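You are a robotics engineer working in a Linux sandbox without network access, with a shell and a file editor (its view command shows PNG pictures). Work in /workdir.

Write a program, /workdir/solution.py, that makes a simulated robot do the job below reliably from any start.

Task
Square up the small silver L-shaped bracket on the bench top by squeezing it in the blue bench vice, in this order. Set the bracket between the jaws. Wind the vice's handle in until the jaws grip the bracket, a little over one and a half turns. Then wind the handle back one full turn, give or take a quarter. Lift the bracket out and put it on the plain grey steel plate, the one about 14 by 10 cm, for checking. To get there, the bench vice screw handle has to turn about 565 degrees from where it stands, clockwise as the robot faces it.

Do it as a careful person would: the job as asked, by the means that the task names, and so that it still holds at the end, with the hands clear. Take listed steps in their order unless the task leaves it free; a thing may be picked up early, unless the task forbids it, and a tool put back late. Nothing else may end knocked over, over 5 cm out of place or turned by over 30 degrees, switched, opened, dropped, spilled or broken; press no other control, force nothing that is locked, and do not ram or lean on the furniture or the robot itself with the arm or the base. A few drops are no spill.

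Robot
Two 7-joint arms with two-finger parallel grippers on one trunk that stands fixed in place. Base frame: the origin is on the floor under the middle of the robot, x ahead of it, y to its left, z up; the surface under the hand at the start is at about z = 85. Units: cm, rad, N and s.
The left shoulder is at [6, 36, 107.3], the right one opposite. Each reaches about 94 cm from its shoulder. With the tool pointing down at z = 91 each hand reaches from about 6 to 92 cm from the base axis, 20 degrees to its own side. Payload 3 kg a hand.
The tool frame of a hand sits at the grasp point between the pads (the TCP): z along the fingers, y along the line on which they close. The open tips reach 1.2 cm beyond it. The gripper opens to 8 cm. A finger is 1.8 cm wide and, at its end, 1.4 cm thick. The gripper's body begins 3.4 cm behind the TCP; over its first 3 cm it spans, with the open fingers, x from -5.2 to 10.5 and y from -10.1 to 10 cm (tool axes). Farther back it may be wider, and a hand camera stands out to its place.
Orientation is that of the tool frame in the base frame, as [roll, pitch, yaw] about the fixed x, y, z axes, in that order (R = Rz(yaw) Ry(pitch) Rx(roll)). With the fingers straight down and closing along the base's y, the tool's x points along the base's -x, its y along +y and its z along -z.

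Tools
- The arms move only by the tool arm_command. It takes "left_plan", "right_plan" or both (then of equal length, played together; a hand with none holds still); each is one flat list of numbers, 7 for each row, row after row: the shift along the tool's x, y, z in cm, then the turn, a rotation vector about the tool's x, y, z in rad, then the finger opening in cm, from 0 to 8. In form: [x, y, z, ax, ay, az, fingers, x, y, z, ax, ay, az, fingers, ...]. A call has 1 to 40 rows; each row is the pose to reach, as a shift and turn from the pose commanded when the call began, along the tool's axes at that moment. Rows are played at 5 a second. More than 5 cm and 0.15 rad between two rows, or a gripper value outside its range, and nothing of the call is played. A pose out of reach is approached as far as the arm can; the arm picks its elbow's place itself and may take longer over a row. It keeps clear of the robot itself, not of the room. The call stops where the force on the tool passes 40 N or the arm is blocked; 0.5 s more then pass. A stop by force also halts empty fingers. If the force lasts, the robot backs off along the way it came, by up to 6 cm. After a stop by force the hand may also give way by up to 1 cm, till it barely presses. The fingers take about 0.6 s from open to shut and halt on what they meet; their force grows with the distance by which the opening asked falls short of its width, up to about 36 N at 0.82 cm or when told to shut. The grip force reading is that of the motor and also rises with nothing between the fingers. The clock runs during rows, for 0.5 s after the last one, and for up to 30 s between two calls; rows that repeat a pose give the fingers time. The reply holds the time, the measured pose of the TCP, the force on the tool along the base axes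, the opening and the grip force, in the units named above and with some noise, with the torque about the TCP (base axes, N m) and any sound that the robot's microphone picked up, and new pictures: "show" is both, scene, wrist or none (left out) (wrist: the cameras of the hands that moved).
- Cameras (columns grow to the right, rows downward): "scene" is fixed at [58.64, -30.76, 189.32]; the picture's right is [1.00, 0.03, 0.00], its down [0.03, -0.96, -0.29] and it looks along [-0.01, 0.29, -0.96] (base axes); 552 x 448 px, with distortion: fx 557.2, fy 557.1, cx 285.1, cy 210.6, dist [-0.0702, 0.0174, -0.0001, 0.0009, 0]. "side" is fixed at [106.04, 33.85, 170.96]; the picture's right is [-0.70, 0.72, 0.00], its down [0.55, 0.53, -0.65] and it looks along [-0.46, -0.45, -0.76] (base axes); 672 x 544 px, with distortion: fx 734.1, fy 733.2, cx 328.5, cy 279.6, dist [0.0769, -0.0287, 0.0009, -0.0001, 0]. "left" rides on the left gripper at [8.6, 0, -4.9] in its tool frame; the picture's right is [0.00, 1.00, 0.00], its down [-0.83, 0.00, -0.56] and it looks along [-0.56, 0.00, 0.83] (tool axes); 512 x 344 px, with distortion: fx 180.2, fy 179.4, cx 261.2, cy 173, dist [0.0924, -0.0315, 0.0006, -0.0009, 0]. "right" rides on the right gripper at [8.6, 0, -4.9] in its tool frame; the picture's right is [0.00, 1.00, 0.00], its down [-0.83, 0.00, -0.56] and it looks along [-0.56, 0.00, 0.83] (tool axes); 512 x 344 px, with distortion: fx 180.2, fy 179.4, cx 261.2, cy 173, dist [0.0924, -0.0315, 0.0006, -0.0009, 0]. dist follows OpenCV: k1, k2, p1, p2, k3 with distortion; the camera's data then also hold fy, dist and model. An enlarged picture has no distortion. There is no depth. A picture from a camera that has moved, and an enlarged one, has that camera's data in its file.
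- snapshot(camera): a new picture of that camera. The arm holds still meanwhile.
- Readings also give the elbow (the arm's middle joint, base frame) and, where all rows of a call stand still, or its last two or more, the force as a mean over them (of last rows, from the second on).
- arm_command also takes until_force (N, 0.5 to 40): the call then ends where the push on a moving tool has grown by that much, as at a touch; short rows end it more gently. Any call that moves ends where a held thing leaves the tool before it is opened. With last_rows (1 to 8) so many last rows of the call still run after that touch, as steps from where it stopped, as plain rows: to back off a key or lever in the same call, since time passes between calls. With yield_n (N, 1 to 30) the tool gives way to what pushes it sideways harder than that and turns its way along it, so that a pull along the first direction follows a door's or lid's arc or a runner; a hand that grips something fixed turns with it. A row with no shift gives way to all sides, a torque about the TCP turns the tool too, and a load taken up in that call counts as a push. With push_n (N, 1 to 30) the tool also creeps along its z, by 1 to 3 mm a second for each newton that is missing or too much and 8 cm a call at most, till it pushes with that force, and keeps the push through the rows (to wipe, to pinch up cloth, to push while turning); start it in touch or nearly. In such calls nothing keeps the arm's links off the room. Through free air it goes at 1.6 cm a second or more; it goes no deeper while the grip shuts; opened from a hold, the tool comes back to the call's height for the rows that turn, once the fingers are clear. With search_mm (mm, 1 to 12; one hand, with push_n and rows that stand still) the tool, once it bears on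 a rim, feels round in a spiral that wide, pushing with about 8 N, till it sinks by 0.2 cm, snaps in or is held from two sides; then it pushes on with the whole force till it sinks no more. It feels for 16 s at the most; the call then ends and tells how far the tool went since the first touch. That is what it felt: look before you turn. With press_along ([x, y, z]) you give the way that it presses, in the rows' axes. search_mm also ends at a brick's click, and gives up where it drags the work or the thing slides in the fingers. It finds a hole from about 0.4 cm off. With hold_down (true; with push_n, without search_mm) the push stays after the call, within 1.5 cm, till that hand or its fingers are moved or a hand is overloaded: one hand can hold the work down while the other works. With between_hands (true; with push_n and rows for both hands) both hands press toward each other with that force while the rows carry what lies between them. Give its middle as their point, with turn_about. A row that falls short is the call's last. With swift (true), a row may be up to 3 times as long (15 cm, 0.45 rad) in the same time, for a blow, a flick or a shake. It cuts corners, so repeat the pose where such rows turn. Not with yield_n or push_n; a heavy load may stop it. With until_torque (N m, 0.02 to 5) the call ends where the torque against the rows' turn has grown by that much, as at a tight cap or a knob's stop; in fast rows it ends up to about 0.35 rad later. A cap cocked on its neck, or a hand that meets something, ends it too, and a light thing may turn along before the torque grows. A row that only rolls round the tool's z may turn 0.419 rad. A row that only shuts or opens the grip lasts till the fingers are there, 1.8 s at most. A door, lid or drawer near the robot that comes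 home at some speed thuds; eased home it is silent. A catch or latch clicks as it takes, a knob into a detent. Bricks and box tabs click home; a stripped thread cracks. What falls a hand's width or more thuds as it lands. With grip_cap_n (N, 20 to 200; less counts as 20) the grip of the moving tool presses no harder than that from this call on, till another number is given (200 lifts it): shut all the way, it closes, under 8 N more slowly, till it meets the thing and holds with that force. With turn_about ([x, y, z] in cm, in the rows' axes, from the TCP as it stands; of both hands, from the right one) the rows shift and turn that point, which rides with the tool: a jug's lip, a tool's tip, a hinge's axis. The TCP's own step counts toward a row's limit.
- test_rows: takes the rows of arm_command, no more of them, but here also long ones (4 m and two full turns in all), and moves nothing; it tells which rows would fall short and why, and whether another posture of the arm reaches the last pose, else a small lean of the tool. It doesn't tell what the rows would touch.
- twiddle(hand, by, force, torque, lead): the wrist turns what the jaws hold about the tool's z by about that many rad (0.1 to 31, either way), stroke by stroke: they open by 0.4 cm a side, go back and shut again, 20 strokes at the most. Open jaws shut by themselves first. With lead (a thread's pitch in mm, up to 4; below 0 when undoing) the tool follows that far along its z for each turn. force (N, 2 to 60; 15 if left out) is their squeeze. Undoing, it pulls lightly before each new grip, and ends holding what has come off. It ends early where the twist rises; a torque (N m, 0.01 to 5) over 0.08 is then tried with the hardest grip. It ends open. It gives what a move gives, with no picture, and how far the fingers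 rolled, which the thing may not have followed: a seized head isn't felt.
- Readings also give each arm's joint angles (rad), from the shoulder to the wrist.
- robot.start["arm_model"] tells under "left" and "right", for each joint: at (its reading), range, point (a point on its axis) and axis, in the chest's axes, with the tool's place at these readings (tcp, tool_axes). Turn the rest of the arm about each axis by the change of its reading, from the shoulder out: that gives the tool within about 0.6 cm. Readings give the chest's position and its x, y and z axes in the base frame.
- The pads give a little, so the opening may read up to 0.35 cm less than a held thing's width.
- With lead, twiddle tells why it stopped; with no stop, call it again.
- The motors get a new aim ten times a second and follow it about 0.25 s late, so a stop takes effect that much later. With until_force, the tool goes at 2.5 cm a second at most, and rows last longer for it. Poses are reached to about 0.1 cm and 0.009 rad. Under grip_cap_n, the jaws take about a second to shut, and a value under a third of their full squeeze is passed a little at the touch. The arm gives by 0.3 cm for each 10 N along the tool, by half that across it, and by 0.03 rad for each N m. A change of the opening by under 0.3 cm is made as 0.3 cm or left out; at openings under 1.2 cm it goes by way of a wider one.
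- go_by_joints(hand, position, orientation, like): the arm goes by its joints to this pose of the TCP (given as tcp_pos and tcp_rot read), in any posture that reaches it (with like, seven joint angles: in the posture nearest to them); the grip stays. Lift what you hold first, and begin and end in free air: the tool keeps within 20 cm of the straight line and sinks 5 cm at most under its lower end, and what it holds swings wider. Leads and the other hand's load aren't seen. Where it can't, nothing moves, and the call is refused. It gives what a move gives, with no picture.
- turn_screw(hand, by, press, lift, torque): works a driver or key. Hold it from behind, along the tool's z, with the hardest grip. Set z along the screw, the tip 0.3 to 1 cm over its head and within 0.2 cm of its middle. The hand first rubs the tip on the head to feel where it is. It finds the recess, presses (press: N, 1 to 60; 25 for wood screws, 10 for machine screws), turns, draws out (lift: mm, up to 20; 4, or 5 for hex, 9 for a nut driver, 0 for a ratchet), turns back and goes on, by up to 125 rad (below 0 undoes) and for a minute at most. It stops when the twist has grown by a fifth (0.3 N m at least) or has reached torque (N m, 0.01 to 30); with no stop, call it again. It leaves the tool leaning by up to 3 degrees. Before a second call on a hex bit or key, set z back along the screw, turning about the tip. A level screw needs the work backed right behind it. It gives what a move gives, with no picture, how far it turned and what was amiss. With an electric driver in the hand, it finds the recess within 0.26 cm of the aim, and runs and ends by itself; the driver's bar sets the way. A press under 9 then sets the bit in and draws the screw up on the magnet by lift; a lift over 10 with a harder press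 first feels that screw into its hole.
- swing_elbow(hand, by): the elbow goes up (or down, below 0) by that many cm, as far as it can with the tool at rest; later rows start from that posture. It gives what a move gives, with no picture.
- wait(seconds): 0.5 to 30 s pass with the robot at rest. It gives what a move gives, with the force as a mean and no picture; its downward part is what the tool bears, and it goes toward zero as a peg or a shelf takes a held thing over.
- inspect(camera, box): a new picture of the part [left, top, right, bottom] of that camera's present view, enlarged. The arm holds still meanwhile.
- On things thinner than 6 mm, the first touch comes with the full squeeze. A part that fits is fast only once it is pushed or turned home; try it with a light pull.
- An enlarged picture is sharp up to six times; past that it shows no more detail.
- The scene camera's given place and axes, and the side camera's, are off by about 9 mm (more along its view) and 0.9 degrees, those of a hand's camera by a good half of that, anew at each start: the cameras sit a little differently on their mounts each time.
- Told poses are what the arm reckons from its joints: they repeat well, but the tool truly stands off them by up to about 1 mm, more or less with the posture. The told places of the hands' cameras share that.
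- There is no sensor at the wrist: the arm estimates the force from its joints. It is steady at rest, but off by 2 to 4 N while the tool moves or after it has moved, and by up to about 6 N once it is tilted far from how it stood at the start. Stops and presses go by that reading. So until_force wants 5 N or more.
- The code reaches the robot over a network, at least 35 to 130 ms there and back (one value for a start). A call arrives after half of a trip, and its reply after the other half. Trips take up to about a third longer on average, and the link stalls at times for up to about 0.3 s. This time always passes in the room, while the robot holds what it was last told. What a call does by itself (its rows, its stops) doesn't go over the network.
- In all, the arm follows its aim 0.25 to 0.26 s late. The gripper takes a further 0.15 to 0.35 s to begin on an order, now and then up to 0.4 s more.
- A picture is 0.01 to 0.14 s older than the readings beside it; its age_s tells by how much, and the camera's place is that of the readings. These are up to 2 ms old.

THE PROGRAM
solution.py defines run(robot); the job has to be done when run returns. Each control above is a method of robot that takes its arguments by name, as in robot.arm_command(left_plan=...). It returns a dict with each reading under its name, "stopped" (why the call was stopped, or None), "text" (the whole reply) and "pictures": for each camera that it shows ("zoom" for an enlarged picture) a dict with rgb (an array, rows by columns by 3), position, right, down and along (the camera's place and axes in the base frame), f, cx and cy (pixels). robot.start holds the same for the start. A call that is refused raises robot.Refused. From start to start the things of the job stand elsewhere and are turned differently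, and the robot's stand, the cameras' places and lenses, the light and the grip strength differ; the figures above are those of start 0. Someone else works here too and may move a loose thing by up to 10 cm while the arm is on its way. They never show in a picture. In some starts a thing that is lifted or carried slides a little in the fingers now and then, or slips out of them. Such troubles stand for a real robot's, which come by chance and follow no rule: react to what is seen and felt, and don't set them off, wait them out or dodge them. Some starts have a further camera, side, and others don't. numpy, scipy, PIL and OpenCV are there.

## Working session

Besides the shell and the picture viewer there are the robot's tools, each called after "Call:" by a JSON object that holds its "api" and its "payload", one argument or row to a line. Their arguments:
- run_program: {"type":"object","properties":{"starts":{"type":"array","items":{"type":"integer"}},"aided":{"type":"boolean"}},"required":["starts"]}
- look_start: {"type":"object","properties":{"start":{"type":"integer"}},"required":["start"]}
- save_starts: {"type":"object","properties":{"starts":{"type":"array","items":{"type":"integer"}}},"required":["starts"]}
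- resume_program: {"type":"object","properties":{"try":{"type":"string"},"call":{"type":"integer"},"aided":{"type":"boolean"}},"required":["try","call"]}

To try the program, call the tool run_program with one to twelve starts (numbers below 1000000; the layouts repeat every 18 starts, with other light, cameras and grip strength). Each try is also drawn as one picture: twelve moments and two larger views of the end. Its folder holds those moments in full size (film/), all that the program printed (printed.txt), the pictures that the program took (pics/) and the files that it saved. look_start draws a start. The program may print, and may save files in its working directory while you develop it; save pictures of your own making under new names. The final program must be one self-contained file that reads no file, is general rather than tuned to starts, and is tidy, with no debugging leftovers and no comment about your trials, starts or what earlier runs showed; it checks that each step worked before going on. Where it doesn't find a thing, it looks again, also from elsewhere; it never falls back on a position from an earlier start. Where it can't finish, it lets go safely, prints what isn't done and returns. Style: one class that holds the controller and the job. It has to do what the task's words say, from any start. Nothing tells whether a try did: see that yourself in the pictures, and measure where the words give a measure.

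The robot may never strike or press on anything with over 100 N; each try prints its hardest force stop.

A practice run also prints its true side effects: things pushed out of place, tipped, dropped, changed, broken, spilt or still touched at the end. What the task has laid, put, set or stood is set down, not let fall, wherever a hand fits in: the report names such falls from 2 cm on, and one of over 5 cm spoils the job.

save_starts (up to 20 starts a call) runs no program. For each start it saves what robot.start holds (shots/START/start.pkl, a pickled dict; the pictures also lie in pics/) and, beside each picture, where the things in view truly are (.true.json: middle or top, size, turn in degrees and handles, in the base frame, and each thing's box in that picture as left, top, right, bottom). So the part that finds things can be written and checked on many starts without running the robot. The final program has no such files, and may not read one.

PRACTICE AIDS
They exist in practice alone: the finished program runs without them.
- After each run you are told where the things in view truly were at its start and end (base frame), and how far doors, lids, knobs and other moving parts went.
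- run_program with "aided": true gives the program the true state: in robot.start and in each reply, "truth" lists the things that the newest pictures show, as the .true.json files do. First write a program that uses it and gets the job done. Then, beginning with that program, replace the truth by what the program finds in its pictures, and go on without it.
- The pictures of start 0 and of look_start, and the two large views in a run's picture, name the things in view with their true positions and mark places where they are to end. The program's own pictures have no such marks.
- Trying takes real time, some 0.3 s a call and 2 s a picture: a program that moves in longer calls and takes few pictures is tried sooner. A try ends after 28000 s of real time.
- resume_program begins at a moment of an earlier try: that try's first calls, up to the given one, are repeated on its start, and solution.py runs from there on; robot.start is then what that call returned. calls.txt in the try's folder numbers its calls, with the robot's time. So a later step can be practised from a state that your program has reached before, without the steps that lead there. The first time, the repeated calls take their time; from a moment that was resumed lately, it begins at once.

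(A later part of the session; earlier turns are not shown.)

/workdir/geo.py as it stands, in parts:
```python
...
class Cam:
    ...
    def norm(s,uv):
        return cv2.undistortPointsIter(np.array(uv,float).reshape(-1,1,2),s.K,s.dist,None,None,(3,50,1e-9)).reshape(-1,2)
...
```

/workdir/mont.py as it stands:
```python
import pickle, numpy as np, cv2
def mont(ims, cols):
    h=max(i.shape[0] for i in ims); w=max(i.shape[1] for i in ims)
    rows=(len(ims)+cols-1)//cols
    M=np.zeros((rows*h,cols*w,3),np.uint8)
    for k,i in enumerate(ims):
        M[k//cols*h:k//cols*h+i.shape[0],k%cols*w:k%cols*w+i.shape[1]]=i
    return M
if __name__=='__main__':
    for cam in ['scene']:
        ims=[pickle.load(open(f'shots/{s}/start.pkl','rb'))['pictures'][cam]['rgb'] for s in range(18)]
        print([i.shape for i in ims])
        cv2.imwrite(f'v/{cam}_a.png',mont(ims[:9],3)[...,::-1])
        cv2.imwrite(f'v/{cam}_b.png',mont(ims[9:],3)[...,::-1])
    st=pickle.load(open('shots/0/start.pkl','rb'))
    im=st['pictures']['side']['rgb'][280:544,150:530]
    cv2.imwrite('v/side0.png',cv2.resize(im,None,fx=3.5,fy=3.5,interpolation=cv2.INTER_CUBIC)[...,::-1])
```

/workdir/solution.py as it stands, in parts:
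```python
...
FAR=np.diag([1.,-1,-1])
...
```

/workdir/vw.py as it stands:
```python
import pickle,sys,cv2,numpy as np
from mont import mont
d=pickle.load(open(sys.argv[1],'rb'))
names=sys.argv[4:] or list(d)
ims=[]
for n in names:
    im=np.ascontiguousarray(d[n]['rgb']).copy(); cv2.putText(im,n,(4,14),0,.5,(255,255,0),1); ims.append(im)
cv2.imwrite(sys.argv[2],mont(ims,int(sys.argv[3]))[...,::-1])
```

View /workdir/v/a.png

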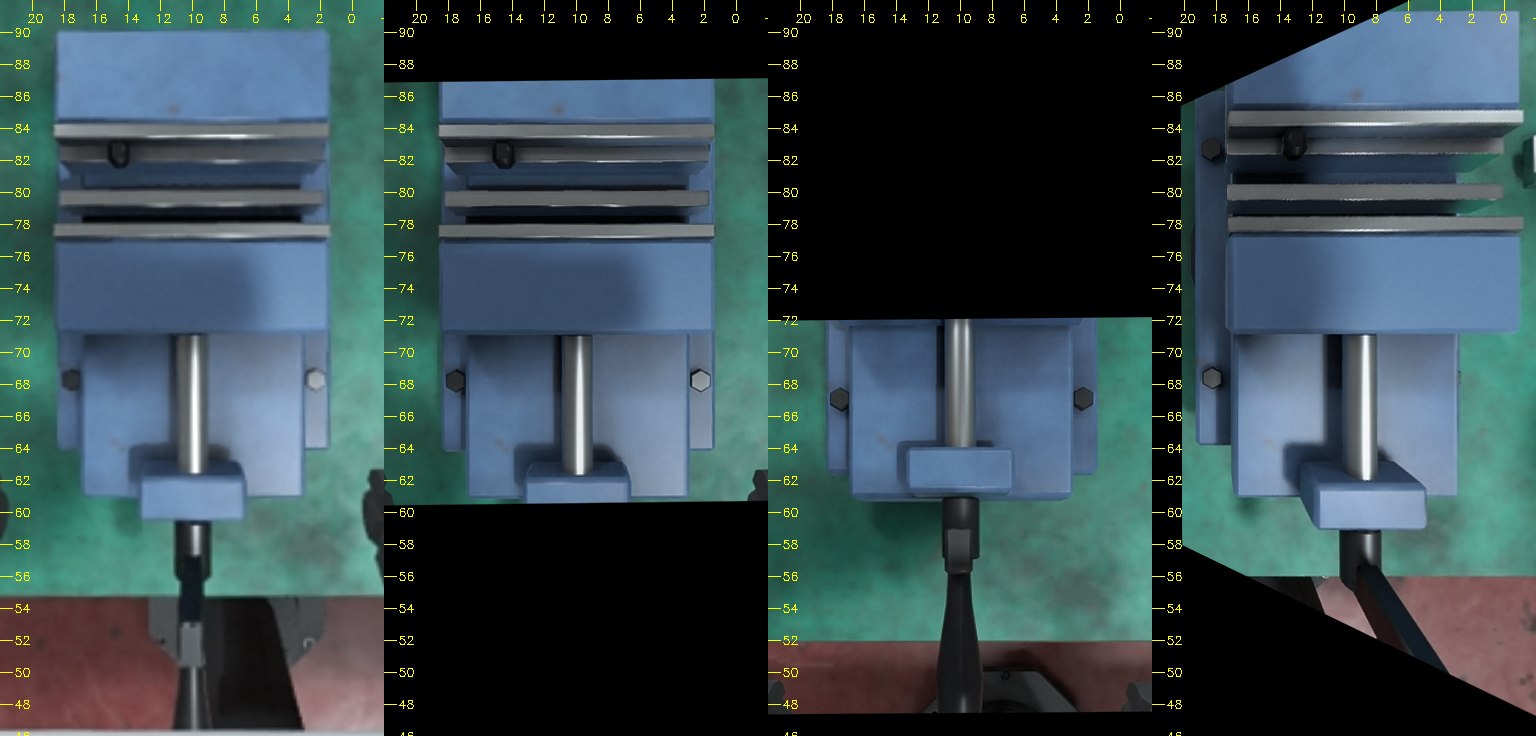

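View /workdir/v/b.png

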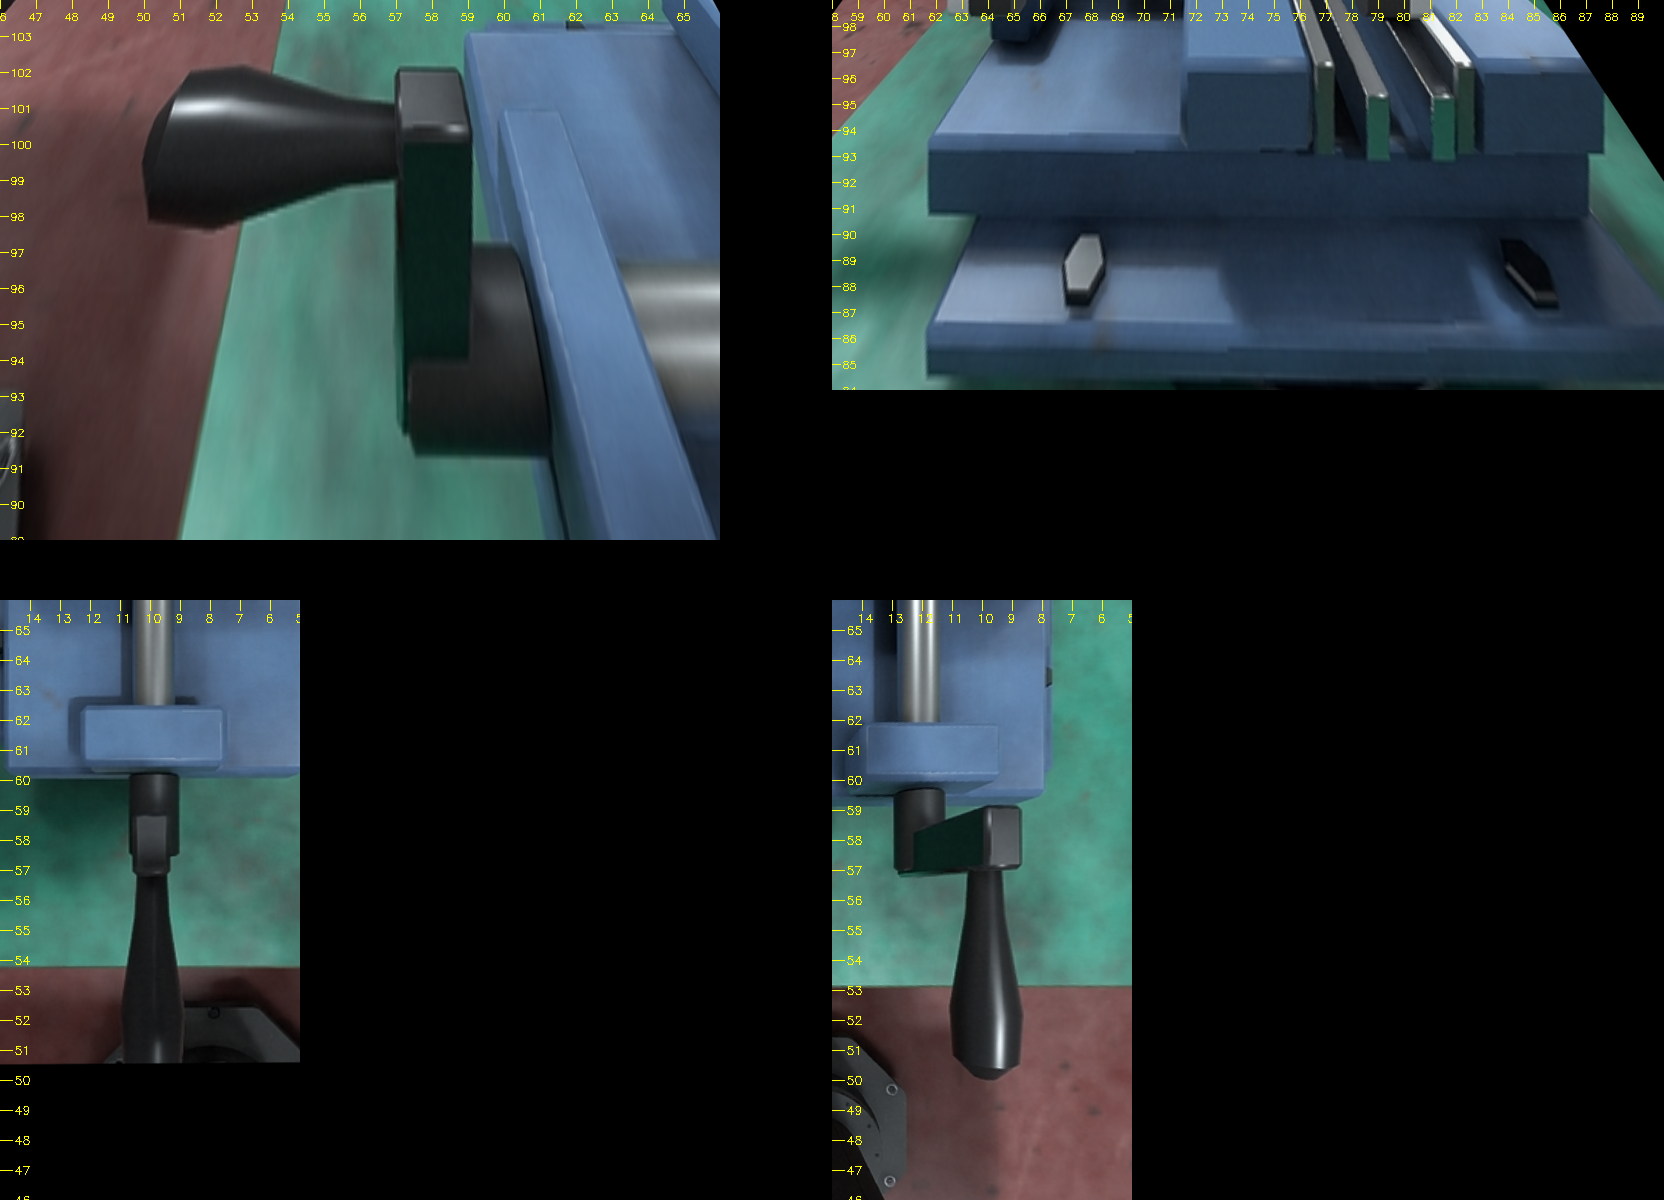

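```bash
cd /workdir; cat > base.py <<'E'
import numpy as np, cv2, pickle
from scipy.spatial.transform import Rotation as Rot
def rpy(r): return Rot.from_euler('xyz', r).as_matrix()
def Rz(a): return Rot.from_rotvec([0,0,a]).as_matrix()
def Ry(a): return Rot.from_rotvec([0,a,0]).as_matrix()
def Rx(a): return Rot.from_rotvec([a,0,0]).as_matrix()
DOWN=np.diag([-1.,1,-1]); FAR=np.diag([1.,-1,-1])
def lean(pitch,yaw=0.): return Rz(np.radians(yaw))@Ry(-np.radians(pitch))@FAR
class B:
    def __init__(s, robot):
        s.r=robot; s.last=robot.start; s.g={h:s.last[h+'_finger_gap'] for h in('left','right')}; s.n=0; s.saved={}
        s.cmd={h:s.pose(h) for h in ('left','right')}
    def pose(s,h): return np.array(s.last[h+'_tcp_pos']), rpy(s.last[h+'_tcp_rot'])
    def rows(s,h,poses,step=4.,turn=.13):
        p0,R0=s.cmd[h]; p,R=p0,R0; out=[]
        for q,Q,g in poses:
            q=np.array(q,float)
            rv=Rot.from_matrix(R.T@Q).as_rotvec()
            n=max(1,int(np.ceil(max(np.linalg.norm(q-p)/step,np.linalg.norm(rv)/turn))))
            for k in range(1,n+1):
                pk=p+(q-p)*k/n; Rk=R@Rot.from_rotvec(rv*k/n).as_matrix()
                out.append(list(R0.T@(pk-p0))+list(Rot.from_matrix(R0.T@Rk).as_rotvec())+[g])
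            p,R=q,Q
        return out
    def path(s,h,poses,step=4.,turn=.13,**kw):
        rows=s.rows(h,poses,step,turn); s.g[h]=poses[-1][2]
        s.last=s.r.arm_command(**{h+'_plan':[float(v) for r in rows for v in r]},**kw)
        s.cmd[h]=(np.array(poses[-1][0],float),poses[-1][1])
        s.show(h)
        if s.last['stopped'] or np.linalg.norm(s.cmd[h][0]-s.pose(h)[0])>1: s.cmd[h]=s.pose(h)
        return s.last
    def go(s,h,p=None,R=None,g=None,hold=0,**kw):
        if p is None: p=s.cmd[h][0]
        if R is None: R=s.cmd[h][1]
        if g is None: g=s.g[h]
        return s.path(h,[(p,R,g)]*(1+hold),**kw)
    def show(s,h):
        l=s.last; p,R=s.pose(h)
        print(h[0],l['time_s'],l[h+'_tcp_pos'],'e',(p-s.cmd[h][0]).round(2),Rot.from_matrix(R@s.cmd[h][1].T).as_rotvec().round(3),'F',l[h+'_ft_force'],'T',l[h+'_wrist_torque'],'gap',l[h+'_finger_gap'],l[h+'_gripper_force'],l['stopped'] or '', [k for k in l if 'sound' in k or 'heard' in k])
    def keep(s,name,pic,h):
        if h in s.cmd: pic['tool']=s.pose(h); pic['gap']=s.last[h+'_finger_gap']
        s.saved[name]=pic
        pickle.dump(s.saved,open('saved.pkl','wb'))
    def snap(s,cam,name):
        r=s.r.snapshot(camera=cam); s.rep=r; s.keep(name,r['pictures'][cam],cam); return r['pictures'][cam]
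    def zoom(s,cam,box,name):
        r=s.r.inspect(camera=cam,box=[int(v) for v in box]); s.rep=r; s.keep(name,r['pictures']['zoom'],cam); return r['pictures']['zoom']
    def truth(s,cam='side',show=('bracket','handle','jaw')):
        r=s.r.snapshot(camera=cam); t=r['truth']
        for x in (t if isinstance(t,list) else t['things']):
            if any(k in x['name'] for k in show): print('   T',{k:v for k,v in x.items() if k in('name','centre','yaw','tilt','now')})
E
cat base.py > solution.py; cat >> solution.py <<'E'
def run(robot):
    b=B(robot); print(type(robot.start['truth']))
    b.go('right',[60,-28,112],Rz(1.6)@DOWN)
    b.go('right',[65,-28,105],lean(20))
    b.go('left',[55,30,115],Rz(-1.6)@DOWN)
    b.go('left',[52,32,112],lean(30))
    R=lean(30); tz=R[:,2]
    g=np.array([83.5,-11,87.8])
    b.go('right',g+[-2,0,6],R); b.go('right',hold=1)
    b.go('right',g,step=1.5,until_force=10); b.go('right',g=0,hold=2); b.truth()
    b.go('right',g+[0,0,3],step=1.5); b.truth(); b.snap('right','held'); b.zoom('right',[176,130,346,290],'heldz')
    b.go('right',[77,-11,101.5]); b.go('right',[78.2,9.85,101]); b.go('right',hold=1); b.truth(); b.snap('right','over'); b.zoom('right',[130,110,390,290],'overz')
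    b.go('right',[78.2,9.85,97.5],step=.4,until_force=6); b.truth(); b.zoom('side',[250,330,480,544],'seat')
    b.go('right',hold=2)
    b.go('right',g=8,hold=2); b.truth()
    b.go('right',[76,9.85,103]); b.snap('right','in'); b.zoom('right',[130,60,390,240],'inz'); b.go('right',[68,-22,105])
    R=lean(50); P=np.array([52.2,10,94.5])
    def at(a): return P+5.5*np.array([0,-np.sin(np.radians(a)),np.cos(np.radians(a))])
    b.go('left',at(0)-6*R[:,2],R,g=6); b.snap('left','knob0'); b.go('left',at(0),step=1.5,until_force=10); b.go('left',g=1.9,hold=3); b.snap('left','knob1'); b.truth()
    for a in range(0,540,30):
        r=b.path('left',[(at(a+k),R,1.9) for k in (10,20,30)]); b.truth(show=['handle'])
        if a in(60,150,240): b.zoom('side',[400,200,660,420],'crank%d'%a); b.snap('left','knob%d'%a)
        if r['stopped']: return
    b.truth()
    for a in range(544,600,4):
        r=b.path('left',[(at(a),R,1.9)]*3); b.truth(show=['handle','jaw'])
        if r['stopped'] or np.linalg.norm(r['left_ft_force'])>25: break
    b.truth(); print(b.last['text'])
E
```

```text
(no output)
```

Call:
{"api": "run_program", "payload": {
  "starts": [0],
  "aided": true
}}

```text
start 0: the program ran to its end; ended at 52 s after 47 calls; force stops 1, the hardest at 45 N; side effects: bench vice vice screw is still touched; rough bracket1 was dropped, not set down; rough bracket was let fall 6 cm into its place; picture: runs/004_start0/film.png
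truly, at the start (base frame, cm): rough bracket middle [85.0, -11.0, 87.0], turned 90.0 degrees; bench vice top [79.7, 10.0, 95.3], turned -90.0 degrees; bench vice screw handle middle [56.9, 10.0, 97.3], turned to -0.0 degrees (shut 0.0, open 360.0); bright steel plate middle [84.0, -26.0, 85.6], turned -180.0 degrees; bench vice jaw middle [74.4, 10.0, 94.7], slid to -0.0 (shut 1.1, open -5.0); sanding block middle [65.0, -40.0, 86.5], turned 90.0 degrees
truly, at the end (base frame, cm): rough bracket middle [77.9, -11.8, 87.0], turned 44.0 degrees; bench vice top [79.7, 10.0, 95.3], turned -90.0 degrees; bench vice screw handle middle [56.9, 8.1, 92.4], turned to 137.6 degrees (shut 0.0, open 360.0); bright steel plate middle [84.0, -26.0, 85.6], turned -180.0 degrees; bench vice jaw middle [74.5, 10.0, 94.7], slid to 0.15 (shut 1.1, open -5.0); sanding block middle [65.0, -40.0, 86.5], turned 90.0 degrees; rusty shaft middle [80.0, -43.0, 86.1], turned 90.0 degrees; rusty flange middle [98.0, -14.0, 86.2], turned 90.0 degrees; oily gear middle [97.0, -37.5, 86.2], turned 99.0 degrees; oily gear middle [97.0, -45.0, 86.2], turned 90.0 degrees
truly, parts that move: bench vice screw handle turns from 0 (shut) to 360 (open) degrees: -0 at the start, -0 to 137.6 on the way, 137.6 at the end; bench vice jaw slides from 11 (shut) to -50 (open) mm: -0 at the start, -0 to 1.5 on the way, 1.5 at the end; ultrasonic bath timer dial turns from 0 (shut) to 60 (open) degrees: 0 at the start, 0 to 0 on the way, 0 at the end; ultrasonic bath start button slides from 0 (shut) to 4 (open) mm: -0 at the start, -0 to -0 on the way, -0 at the end; ultrasonic bath lid turns from 0 (shut) to 105 (open) degrees: -0 at the start, -0 to -0 on the way, -0 at the end
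.3, 0.13, 0.1] gap 0.0 28.4  []
r 32.2 [78.16, 9.86, 97.5] e [-0.04  0.01  0.  ] [0. 0. 0.] F [-0.1, 1.3, 0.5] T [-0.32, 0.14, 0.11] gap 7.99 0.1  []
   T {'name': 'rough bracket', 'centre': [77.9, -11.8, 87.0], 'yaw': 44.0, 'tilt': 0}
   T {'name': 'bench vice screw handle', 'centre': [56.9, 10.0, 97.3], 'now': -0.0}
   T {'name': 'bench vice jaw', 'centre': [74.4, 10.0, 94.7], 'now': -0.0}
r 33.2 [75.99, 9.81, 102.93] e [-0.01 -0.04 -0.07] [0. 0. 0.] F [0.2, 0.5, -0.7] T [-0.13, -0.03, -0.02] gap 7.99 0.0  []
r 35.7 [68.01, -21.93, 105.01] e [0.01 0.07 0.01] [ 0.002 -0.002  0.002] F [0.3, 1.8, 0.4] T [-0.25, 0.04, -0.09] gap 7.99 0.0  []
l 38.2 [47.52, 10.01, 103.81] e [-0.08  0.01 -0.05] [0.005 0.004 0.001] F [0.4, -0.7, 0.1] T [0.0, 0.27, 0.13] gap 6.0 0.1  []
l 42.0 [52.06, 10.02, 99.92] e [-0.14  0.02 -0.08] [0.005 0.004 0.001] F [1.0, -1.0, -0.6] T [-0.11, 0.18, 0.21] gap 6.0 0.0  []
l 43.9 [52.06, 10.02, 99.93] e [-0.14  0.02 -0.07] [0.005 0.004 0.001] F [0.9, -0.7, -0.7] T [-0.2, 0.13, 0.14] gap 2.11 18.7  []
   T {'name': 'rough bracket', 'centre': [77.9, -11.8, 87.0], 'yaw': 44.0, 'tilt': 0}
   T {'name': 'bench vice screw handle', 'centre': [56.9, 10.0, 97.3], 'now': -0.0}
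   T {'name': 'bench vice jaw', 'centre': [74.4, 10.0, 94.7], 'now': -0.0}
l 45.2 [52.1, 7.32, 99.26] e [-0.1   0.07 -0.  ] [0.009 0.002 0.001] F [1.5, 1.7, 1.4] T [0.02, 0.3, 0.2] gap 2.11 19.1  []
   T {'name': 'bench vice screw handle', 'centre': [56.9, 8.6, 97.0], 'now': 29.2}
l 47.0 [52.1, 5.32, 97.19] e [-0.1   0.08 -0.06] [ 0.005 -0.003  0.001] F [-0.8, 3.5, 0.2] T [-0.02, 0.34, 0.25] gap 2.11 19.6  []
   T {'name': 'bench vice screw handle', 'centre': [56.9, 7.6, 96.0], 'now': 58.7}
l 48.2 [52.11, 4.53, 94.51] e [-0.09  0.03  0.01] [ 0.006 -0.     0.002] F [1.2, 2.4, 3.7] T [0.05, 0.19, 0.08] gap 2.16 20.6  []
   T {'name': 'bench vice screw handle', 'centre': [56.9, 7.2, 94.8], 'now': 84.8}
l 50.2 [52.09, 4.9, 91.66] e [-0.11 -0.34 -0.09] [ 0.002  0.002 -0.004] F [2.7, -8.3, -0.9] T [0.05, 0.06, 0.02] gap 2.16 20.3  []
   T {'name': 'bench vice screw handle', 'centre': [56.9, 7.4, 93.5], 'now': 111.5}
l 51.6 [51.8, 6.31, 89.44] e [-0.4  -0.94 -0.3 ] [ 0.009  0.009 -0.009] F [-0.9, 1.1, 0.3] T [0.12, 0.22, 0.18] gap 2.02 3.1 stopped in row 3 (left hand): the force on the tool passed its limit at 45 N (the readings are from after the stop); the commanded pose is now the measured one []
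   T {'name': 'bench vice screw handle', 'centre': [56.9, 8.1, 92.4], 'now': 137.6}
```

```bash
cd /workdir; cat $(ls -d runs/* | tail -1)/printed.txt
```

```text
<class 'list'>
r 3.2 [60.01, -28.03, 112.02] e [ 0.01 -0.03  0.02] [0.002 0.002 0.002] F [-0.4, 0.3, 0.6] T [-0.12, 0.01, 0.2] gap 7.99 0.0  []
r 6.3 [64.96, -28.01, 104.96] e [-0.04 -0.01 -0.04] [-0.001  0.     0.004] F [-1.9, 0.1, 0.4] T [-0.1, -0.16, 0.14] gap 7.99 0.0  []
l 9.5 [54.95, 29.96, 114.95] e [-0.05 -0.04 -0.05] [ 0.     0.002 -0.003] F [-0.7, -0.6, 0.0] T [0.11, 0.08, -0.07] gap 7.99 0.0  []
l 12.7 [51.96, 31.95, 111.99] e [-0.04 -0.05 -0.01] [ 0.001  0.002 -0.   ] F [0.7, -1.4, -1.4] T [0.24, 0.13, 0.01] gap 7.99 0.2  []
r 14.7 [81.41, -10.96, 93.85] e [-0.09  0.04  0.05] [-0.001  0.004 -0.001] F [-1.1, 1.1, 0.1] T [-0.38, -0.01, -0.07] gap 7.99 0.0  []
r 15.6 [81.4, -10.96, 93.76] e [-0.1   0.04 -0.04] [-0.001  0.003 -0.   ] F [-0.5, 1.1, -0.9] T [-0.29, -0.02, 0.0] gap 7.99 0.1  []
r 18.8 [83.45, -10.97, 87.87] e [-0.05  0.03  0.07] [-0.001  0.003 -0.   ] F [-1.2, 2.0, 0.8] T [-0.39, -0.04, -0.08] gap 7.99 0.1  []
r 20.8 [83.45, -10.93, 87.8] e [-0.05  0.07  0.  ] [-0.001  0.003  0.001] F [-1.3, 2.1, 0.7] T [-0.34, -0.02, -0.04] gap 6.0 35.8  []
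   T {'name': 'rough bracket', 'centre': [85.0, -10.9, 87.0], 'yaw': 90.0, 'tilt': 0}
   T {'name': 'bench vice screw handle', 'centre': [56.9, 10.0, 97.3], 'now': -0.0}
   T {'name': 'bench vice jaw', 'centre': [74.4, 10.0, 94.7], 'now': -0.0}
r 21.9 [83.47, -11.03, 90.8] e [-0.03 -0.03  0.  ] [-0.001  0.004  0.001] F [-0.2, 0.5, -1.4] T [-0.17, -0.02, -0.05] gap 6.0 35.2  []
   T {'name': 'rough bracket', 'centre': [85.0, -11.0, 90.0], 'yaw': 90.0, 'tilt': 0}
   T {'name': 'bench vice screw handle', 'centre': [56.9, 10.0, 97.3], 'now': -0.0}
   T {'name': 'bench vice jaw', 'centre': [74.4, 10.0, 94.7], 'now': -0.0}
r 23.6 [77.64, -11.04, 100.36] e [ 0.64 -0.04 -1.14] [ 0.001 -0.003  0.001] F [-0.4, 1.1, 0.2] T [-0.29, 0.05, -0.06] gap 0.0 28.0 stopped in row 4 (right hand): the held thing left the tool; the commanded pose is now the measured one []
r 25.4 [78.18, 9.79, 100.98] e [-0.02 -0.06 -0.02] [-0.002  0.001 -0.003] F [-0.2, 0.7, 0.6] T [-0.28, -0.03, -0.06] gap 0.0 28.0  []
r 26.3 [78.18, 9.8, 101.02] e [-0.02 -0.05  0.02] [0. 0. 0.] F [-0.2, 1.0, 0.4] T [-0.36, -0.02, -0.09] gap 0.0 28.2  []
   T {'name': 'rough bracket', 'centre': [77.9, -11.8, 87.0], 'yaw': 44.0, 'tilt': 0}
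   T {'name': 'bench vice screw handle', 'centre': [56.9, 10.0, 97.3], 'now': -0.0}
   T {'name': 'bench vice jaw', 'centre': [74.4, 10.0, 94.7], 'now': -0.0}
r 28.8 [78.16, 9.85, 97.47] e [-0.04  0.   -0.03] [0. 0. 0.] F [-0.2, 1.4, 0.6] T [-0.32, 0.13, 0.11] gap 0.0 27.9  []
   T {'name': 'rough bracket', 'centre': [77.9, -11.8, 87.0], 'yaw': 44.0, 'tilt': 0}
   T {'name': 'bench vice screw handle', 'centre': [56.9, 10.0, 97.3], 'now': -0.0}
   T {'name': 'bench vice jaw', 'centre': [74.4, 10.0, 94.7], 'now': -0.0}
r 30.3 [78.16, 9.86, 97.51] e [-0.04  0.01  0.01] [0. 0. 0.] F [-0.2, 1.3, 0.4] T [-0.3, 0.13, 0.1] gap 0.0 28.4  []
r 32.2 [78.16, 9.86, 97.5] e [-0.04  0.01  0.  ] [0. 0. 0.] F [-0.1, 1.3, 0.5] T [-0.32, 0.14, 0.11] gap 7.99 0.1  []
   T {'name': 'rough bracket', 'centre': [77.9, -11.8, 87.0], 'yaw': 44.0, 'tilt': 0}
   T {'name': 'bench vice screw handle', 'centre': [56.9, 10.0, 97.3], 'now': -0.0}
   T {'name': 'bench vice jaw', 'centre': [74.4, 10.0, 94.7], 'now': -0.0}
r 33.2 [75.99, 9.81, 102.93] e [-0.01 -0.04 -0.07] [0. 0. 0.] F [0.2, 0.5, -0.7] T [-0.13, -0.03, -0.02] gap 7.99 0.0  []
r 35.7 [68.01, -21.93, 105.01] e [0.01 0.07 0.01] [ 0.002 -0.002  0.002] F [0.3, 1.8, 0.4] T [-0.25, 0.04, -0.09] gap 7.99 0.0  []
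l 38.2 [47.52, 10.01, 103.81] e [-0.08  0.01 -0.05] [0.005 0.004 0.001] F [0.4, -0.7, 0.1] T [0.0, 0.27, 0.13] gap 6.0 0.1  []
l 42.0 [52.06, 10.02, 99.92] e [-0.14  0.02 -0.08] [0.005 0.004 0.001] F [1.0, -1.0, -0.6] T [-0.11, 0.18, 0.21] gap 6.0 0.0  []
l 43.9 [52.06, 10.02, 99.93] e [-0.14  0.02 -0.07] [0.005 0.004 0.001] F [0.9, -0.7, -0.7] T [-0.2, 0.13, 0.14] gap 2.11 18.7  []
   T {'name': 'rough bracket', 'centre': [77.9, -11.8, 87.0], 'yaw': 44.0, 'tilt': 0}
   T {'name': 'bench vice screw handle', 'centre': [56.9, 10.0, 97.3], 'now': -0.0}
   T {'name': 'bench vice jaw', 'centre': [74.4, 10.0, 94.7], 'now': -0.0}
l 45.2 [52.1, 7.32, 99.26] e [-0.1   0.07 -0.  ] [0.009 0.002 0.001] F [1.5, 1.7, 1.4] T [0.02, 0.3, 0.2] gap 2.11 19.1  []
   T {'name': 'bench vice screw handle', 'centre': [56.9, 8.6, 97.0], 'now': 29.2}
l 47.0 [52.1, 5.32, 97.19] e [-0.1   0.08 -0.06] [ 0.005 -0.003  0.001] F [-0.8, 3.5, 0.2] T [-0.02, 0.34, 0.25] gap 2.11 19.6  []
   T {'name': 'bench vice screw handle', 'centre': [56.9, 7.6, 96.0], 'now': 58.7}
l 48.2 [52.11, 4.53, 94.51] e [-0.09  0.03  0.01] [ 0.006 -0.     0.002] F [1.2, 2.4, 3.7] T [0.05, 0.19, 0.08] gap 2.16 20.6  []
   T {'name': 'bench vice screw handle', 'centre': [56.9, 7.2, 94.8], 'now': 84.8}
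l 50.2 [52.09, 4.9, 91.66] e [-0.11 -0.34 -0.09] [ 0.002  0.002 -0.004] F [2.7, -8.3, -0.9] T [0.05, 0.06, 0.02] gap 2.16 20.3  []
   T {'name': 'bench vice screw handle', 'centre': [56.9, 7.4, 93.5], 'now': 111.5}
l 51.6 [51.8, 6.31, 89.44] e [-0.4  -0.94 -0.3 ] [ 0.009  0.009 -0.009] F [-0.9, 1.1, 0.3] T [0.12, 0.22, 0.18] gap 2.02 3.1 stopped in row 3 (left hand): the force on the tool passed its limit at 45 N (the readings are from after the stop); the commanded pose is now the measured one []
   T {'name': 'bench vice screw handle', 'centre': [56.9, 8.1, 92.4], 'now': 137.6}
```

```bash
cd /workdir; python3 vw.py runs/004_start0/saved.pkl v/a.png 2 held heldz knob1 crank60
cat base.py > solution.py; cat >> solution.py <<'E'
def run(robot):
    b=B(robot); T={t['name']:t for t in robot.start['truth']}
    o=np.array(T['bench vice']['top'])-[79.7,10,95.3]
    b.go('right',[60,-28,112],Rz(1.6)@DOWN)
    b.go('right',[65,-28,105],lean(20))
    b.go('left',[55,30,115],Rz(-1.6)@DOWN)
    b.go('left',[52,32,112],lean(30))
    R=lean(30); tz=R[:,2]
    g=np.array([83.5,-11,87.8])+o
    b.go('right',g+[-2,0,6],R); b.go('right',hold=1)
    b.go('right',g,step=1.5,until_force=10); b.go('right',g=0,hold=2); b.truth(show=['brack'])
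    for p,st in ((g+[0,0,3],1.5),(o+[77,-11,101.5],1.5),(o+[78.2,9.85,101],2)):
        r=b.go('right',p,step=st); b.truth(show=['brack'])
        if r['stopped']: print(r['text']); return
    b.snap('right','over'); b.zoom('right',[130,110,390,290],'overz')
    b.go('right',o+[78.2,9.85,97.5],step=.3,until_force=6); b.truth(); b.zoom('side',[250,330,480,544],'seat')
    b.go('right',hold=2)
    b.go('right',g=8,hold=2); b.truth()
    b.go('right',o+[76,9.85,103]); b.snap('right','in'); b.zoom('right',[130,60,390,240],'inz'); b.go('right',[68,-22,105])
    P=o+np.array([52.2,10,94.5])
    def at(a): return P+5.5*np.array([0,-np.sin(np.radians(a)),np.cos(np.radians(a))])
    def RR(f): return Rx(np.radians(f))@lean(55)
    R=RR(-25)
    b.go('left',at(0)-6*R[:,2],R,g=4); b.go('left',at(0),step=1.5,until_force=10)
    for a in range(0,550,50):
        b.go('left',g=0); b.truth(show=['handle'])
        r=b.path('left',[(at(a+k),RR(k-25),0) for k in np.linspace(0,50,8)[1:]],turn=.15); b.truth(show=['handle']); print(r['left_joint angles'])
        if r['stopped']: return
        if a in (100,150): b.zoom('side',[400,200,660,420],'crank%d'%a); b.snap('left','knob%d'%a)
        b.go('left',g=4); b.go('left',R=RR(-25)); print(b.last['left_joint angles'])
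    b.go('left',g=0); b.truth()
    for a in range(552,600,2):
        r=b.path('left',[(at(a),RR(a-575),0)]*3); b.truth(show=['handle','jaw'])
        if r['stopped'] or np.linalg.norm(r['left_ft_force'])>25: break
    b.truth(); print(b.last['text']); b.go('left',g=4);b.truth()
E
```

```text
(no output)
```

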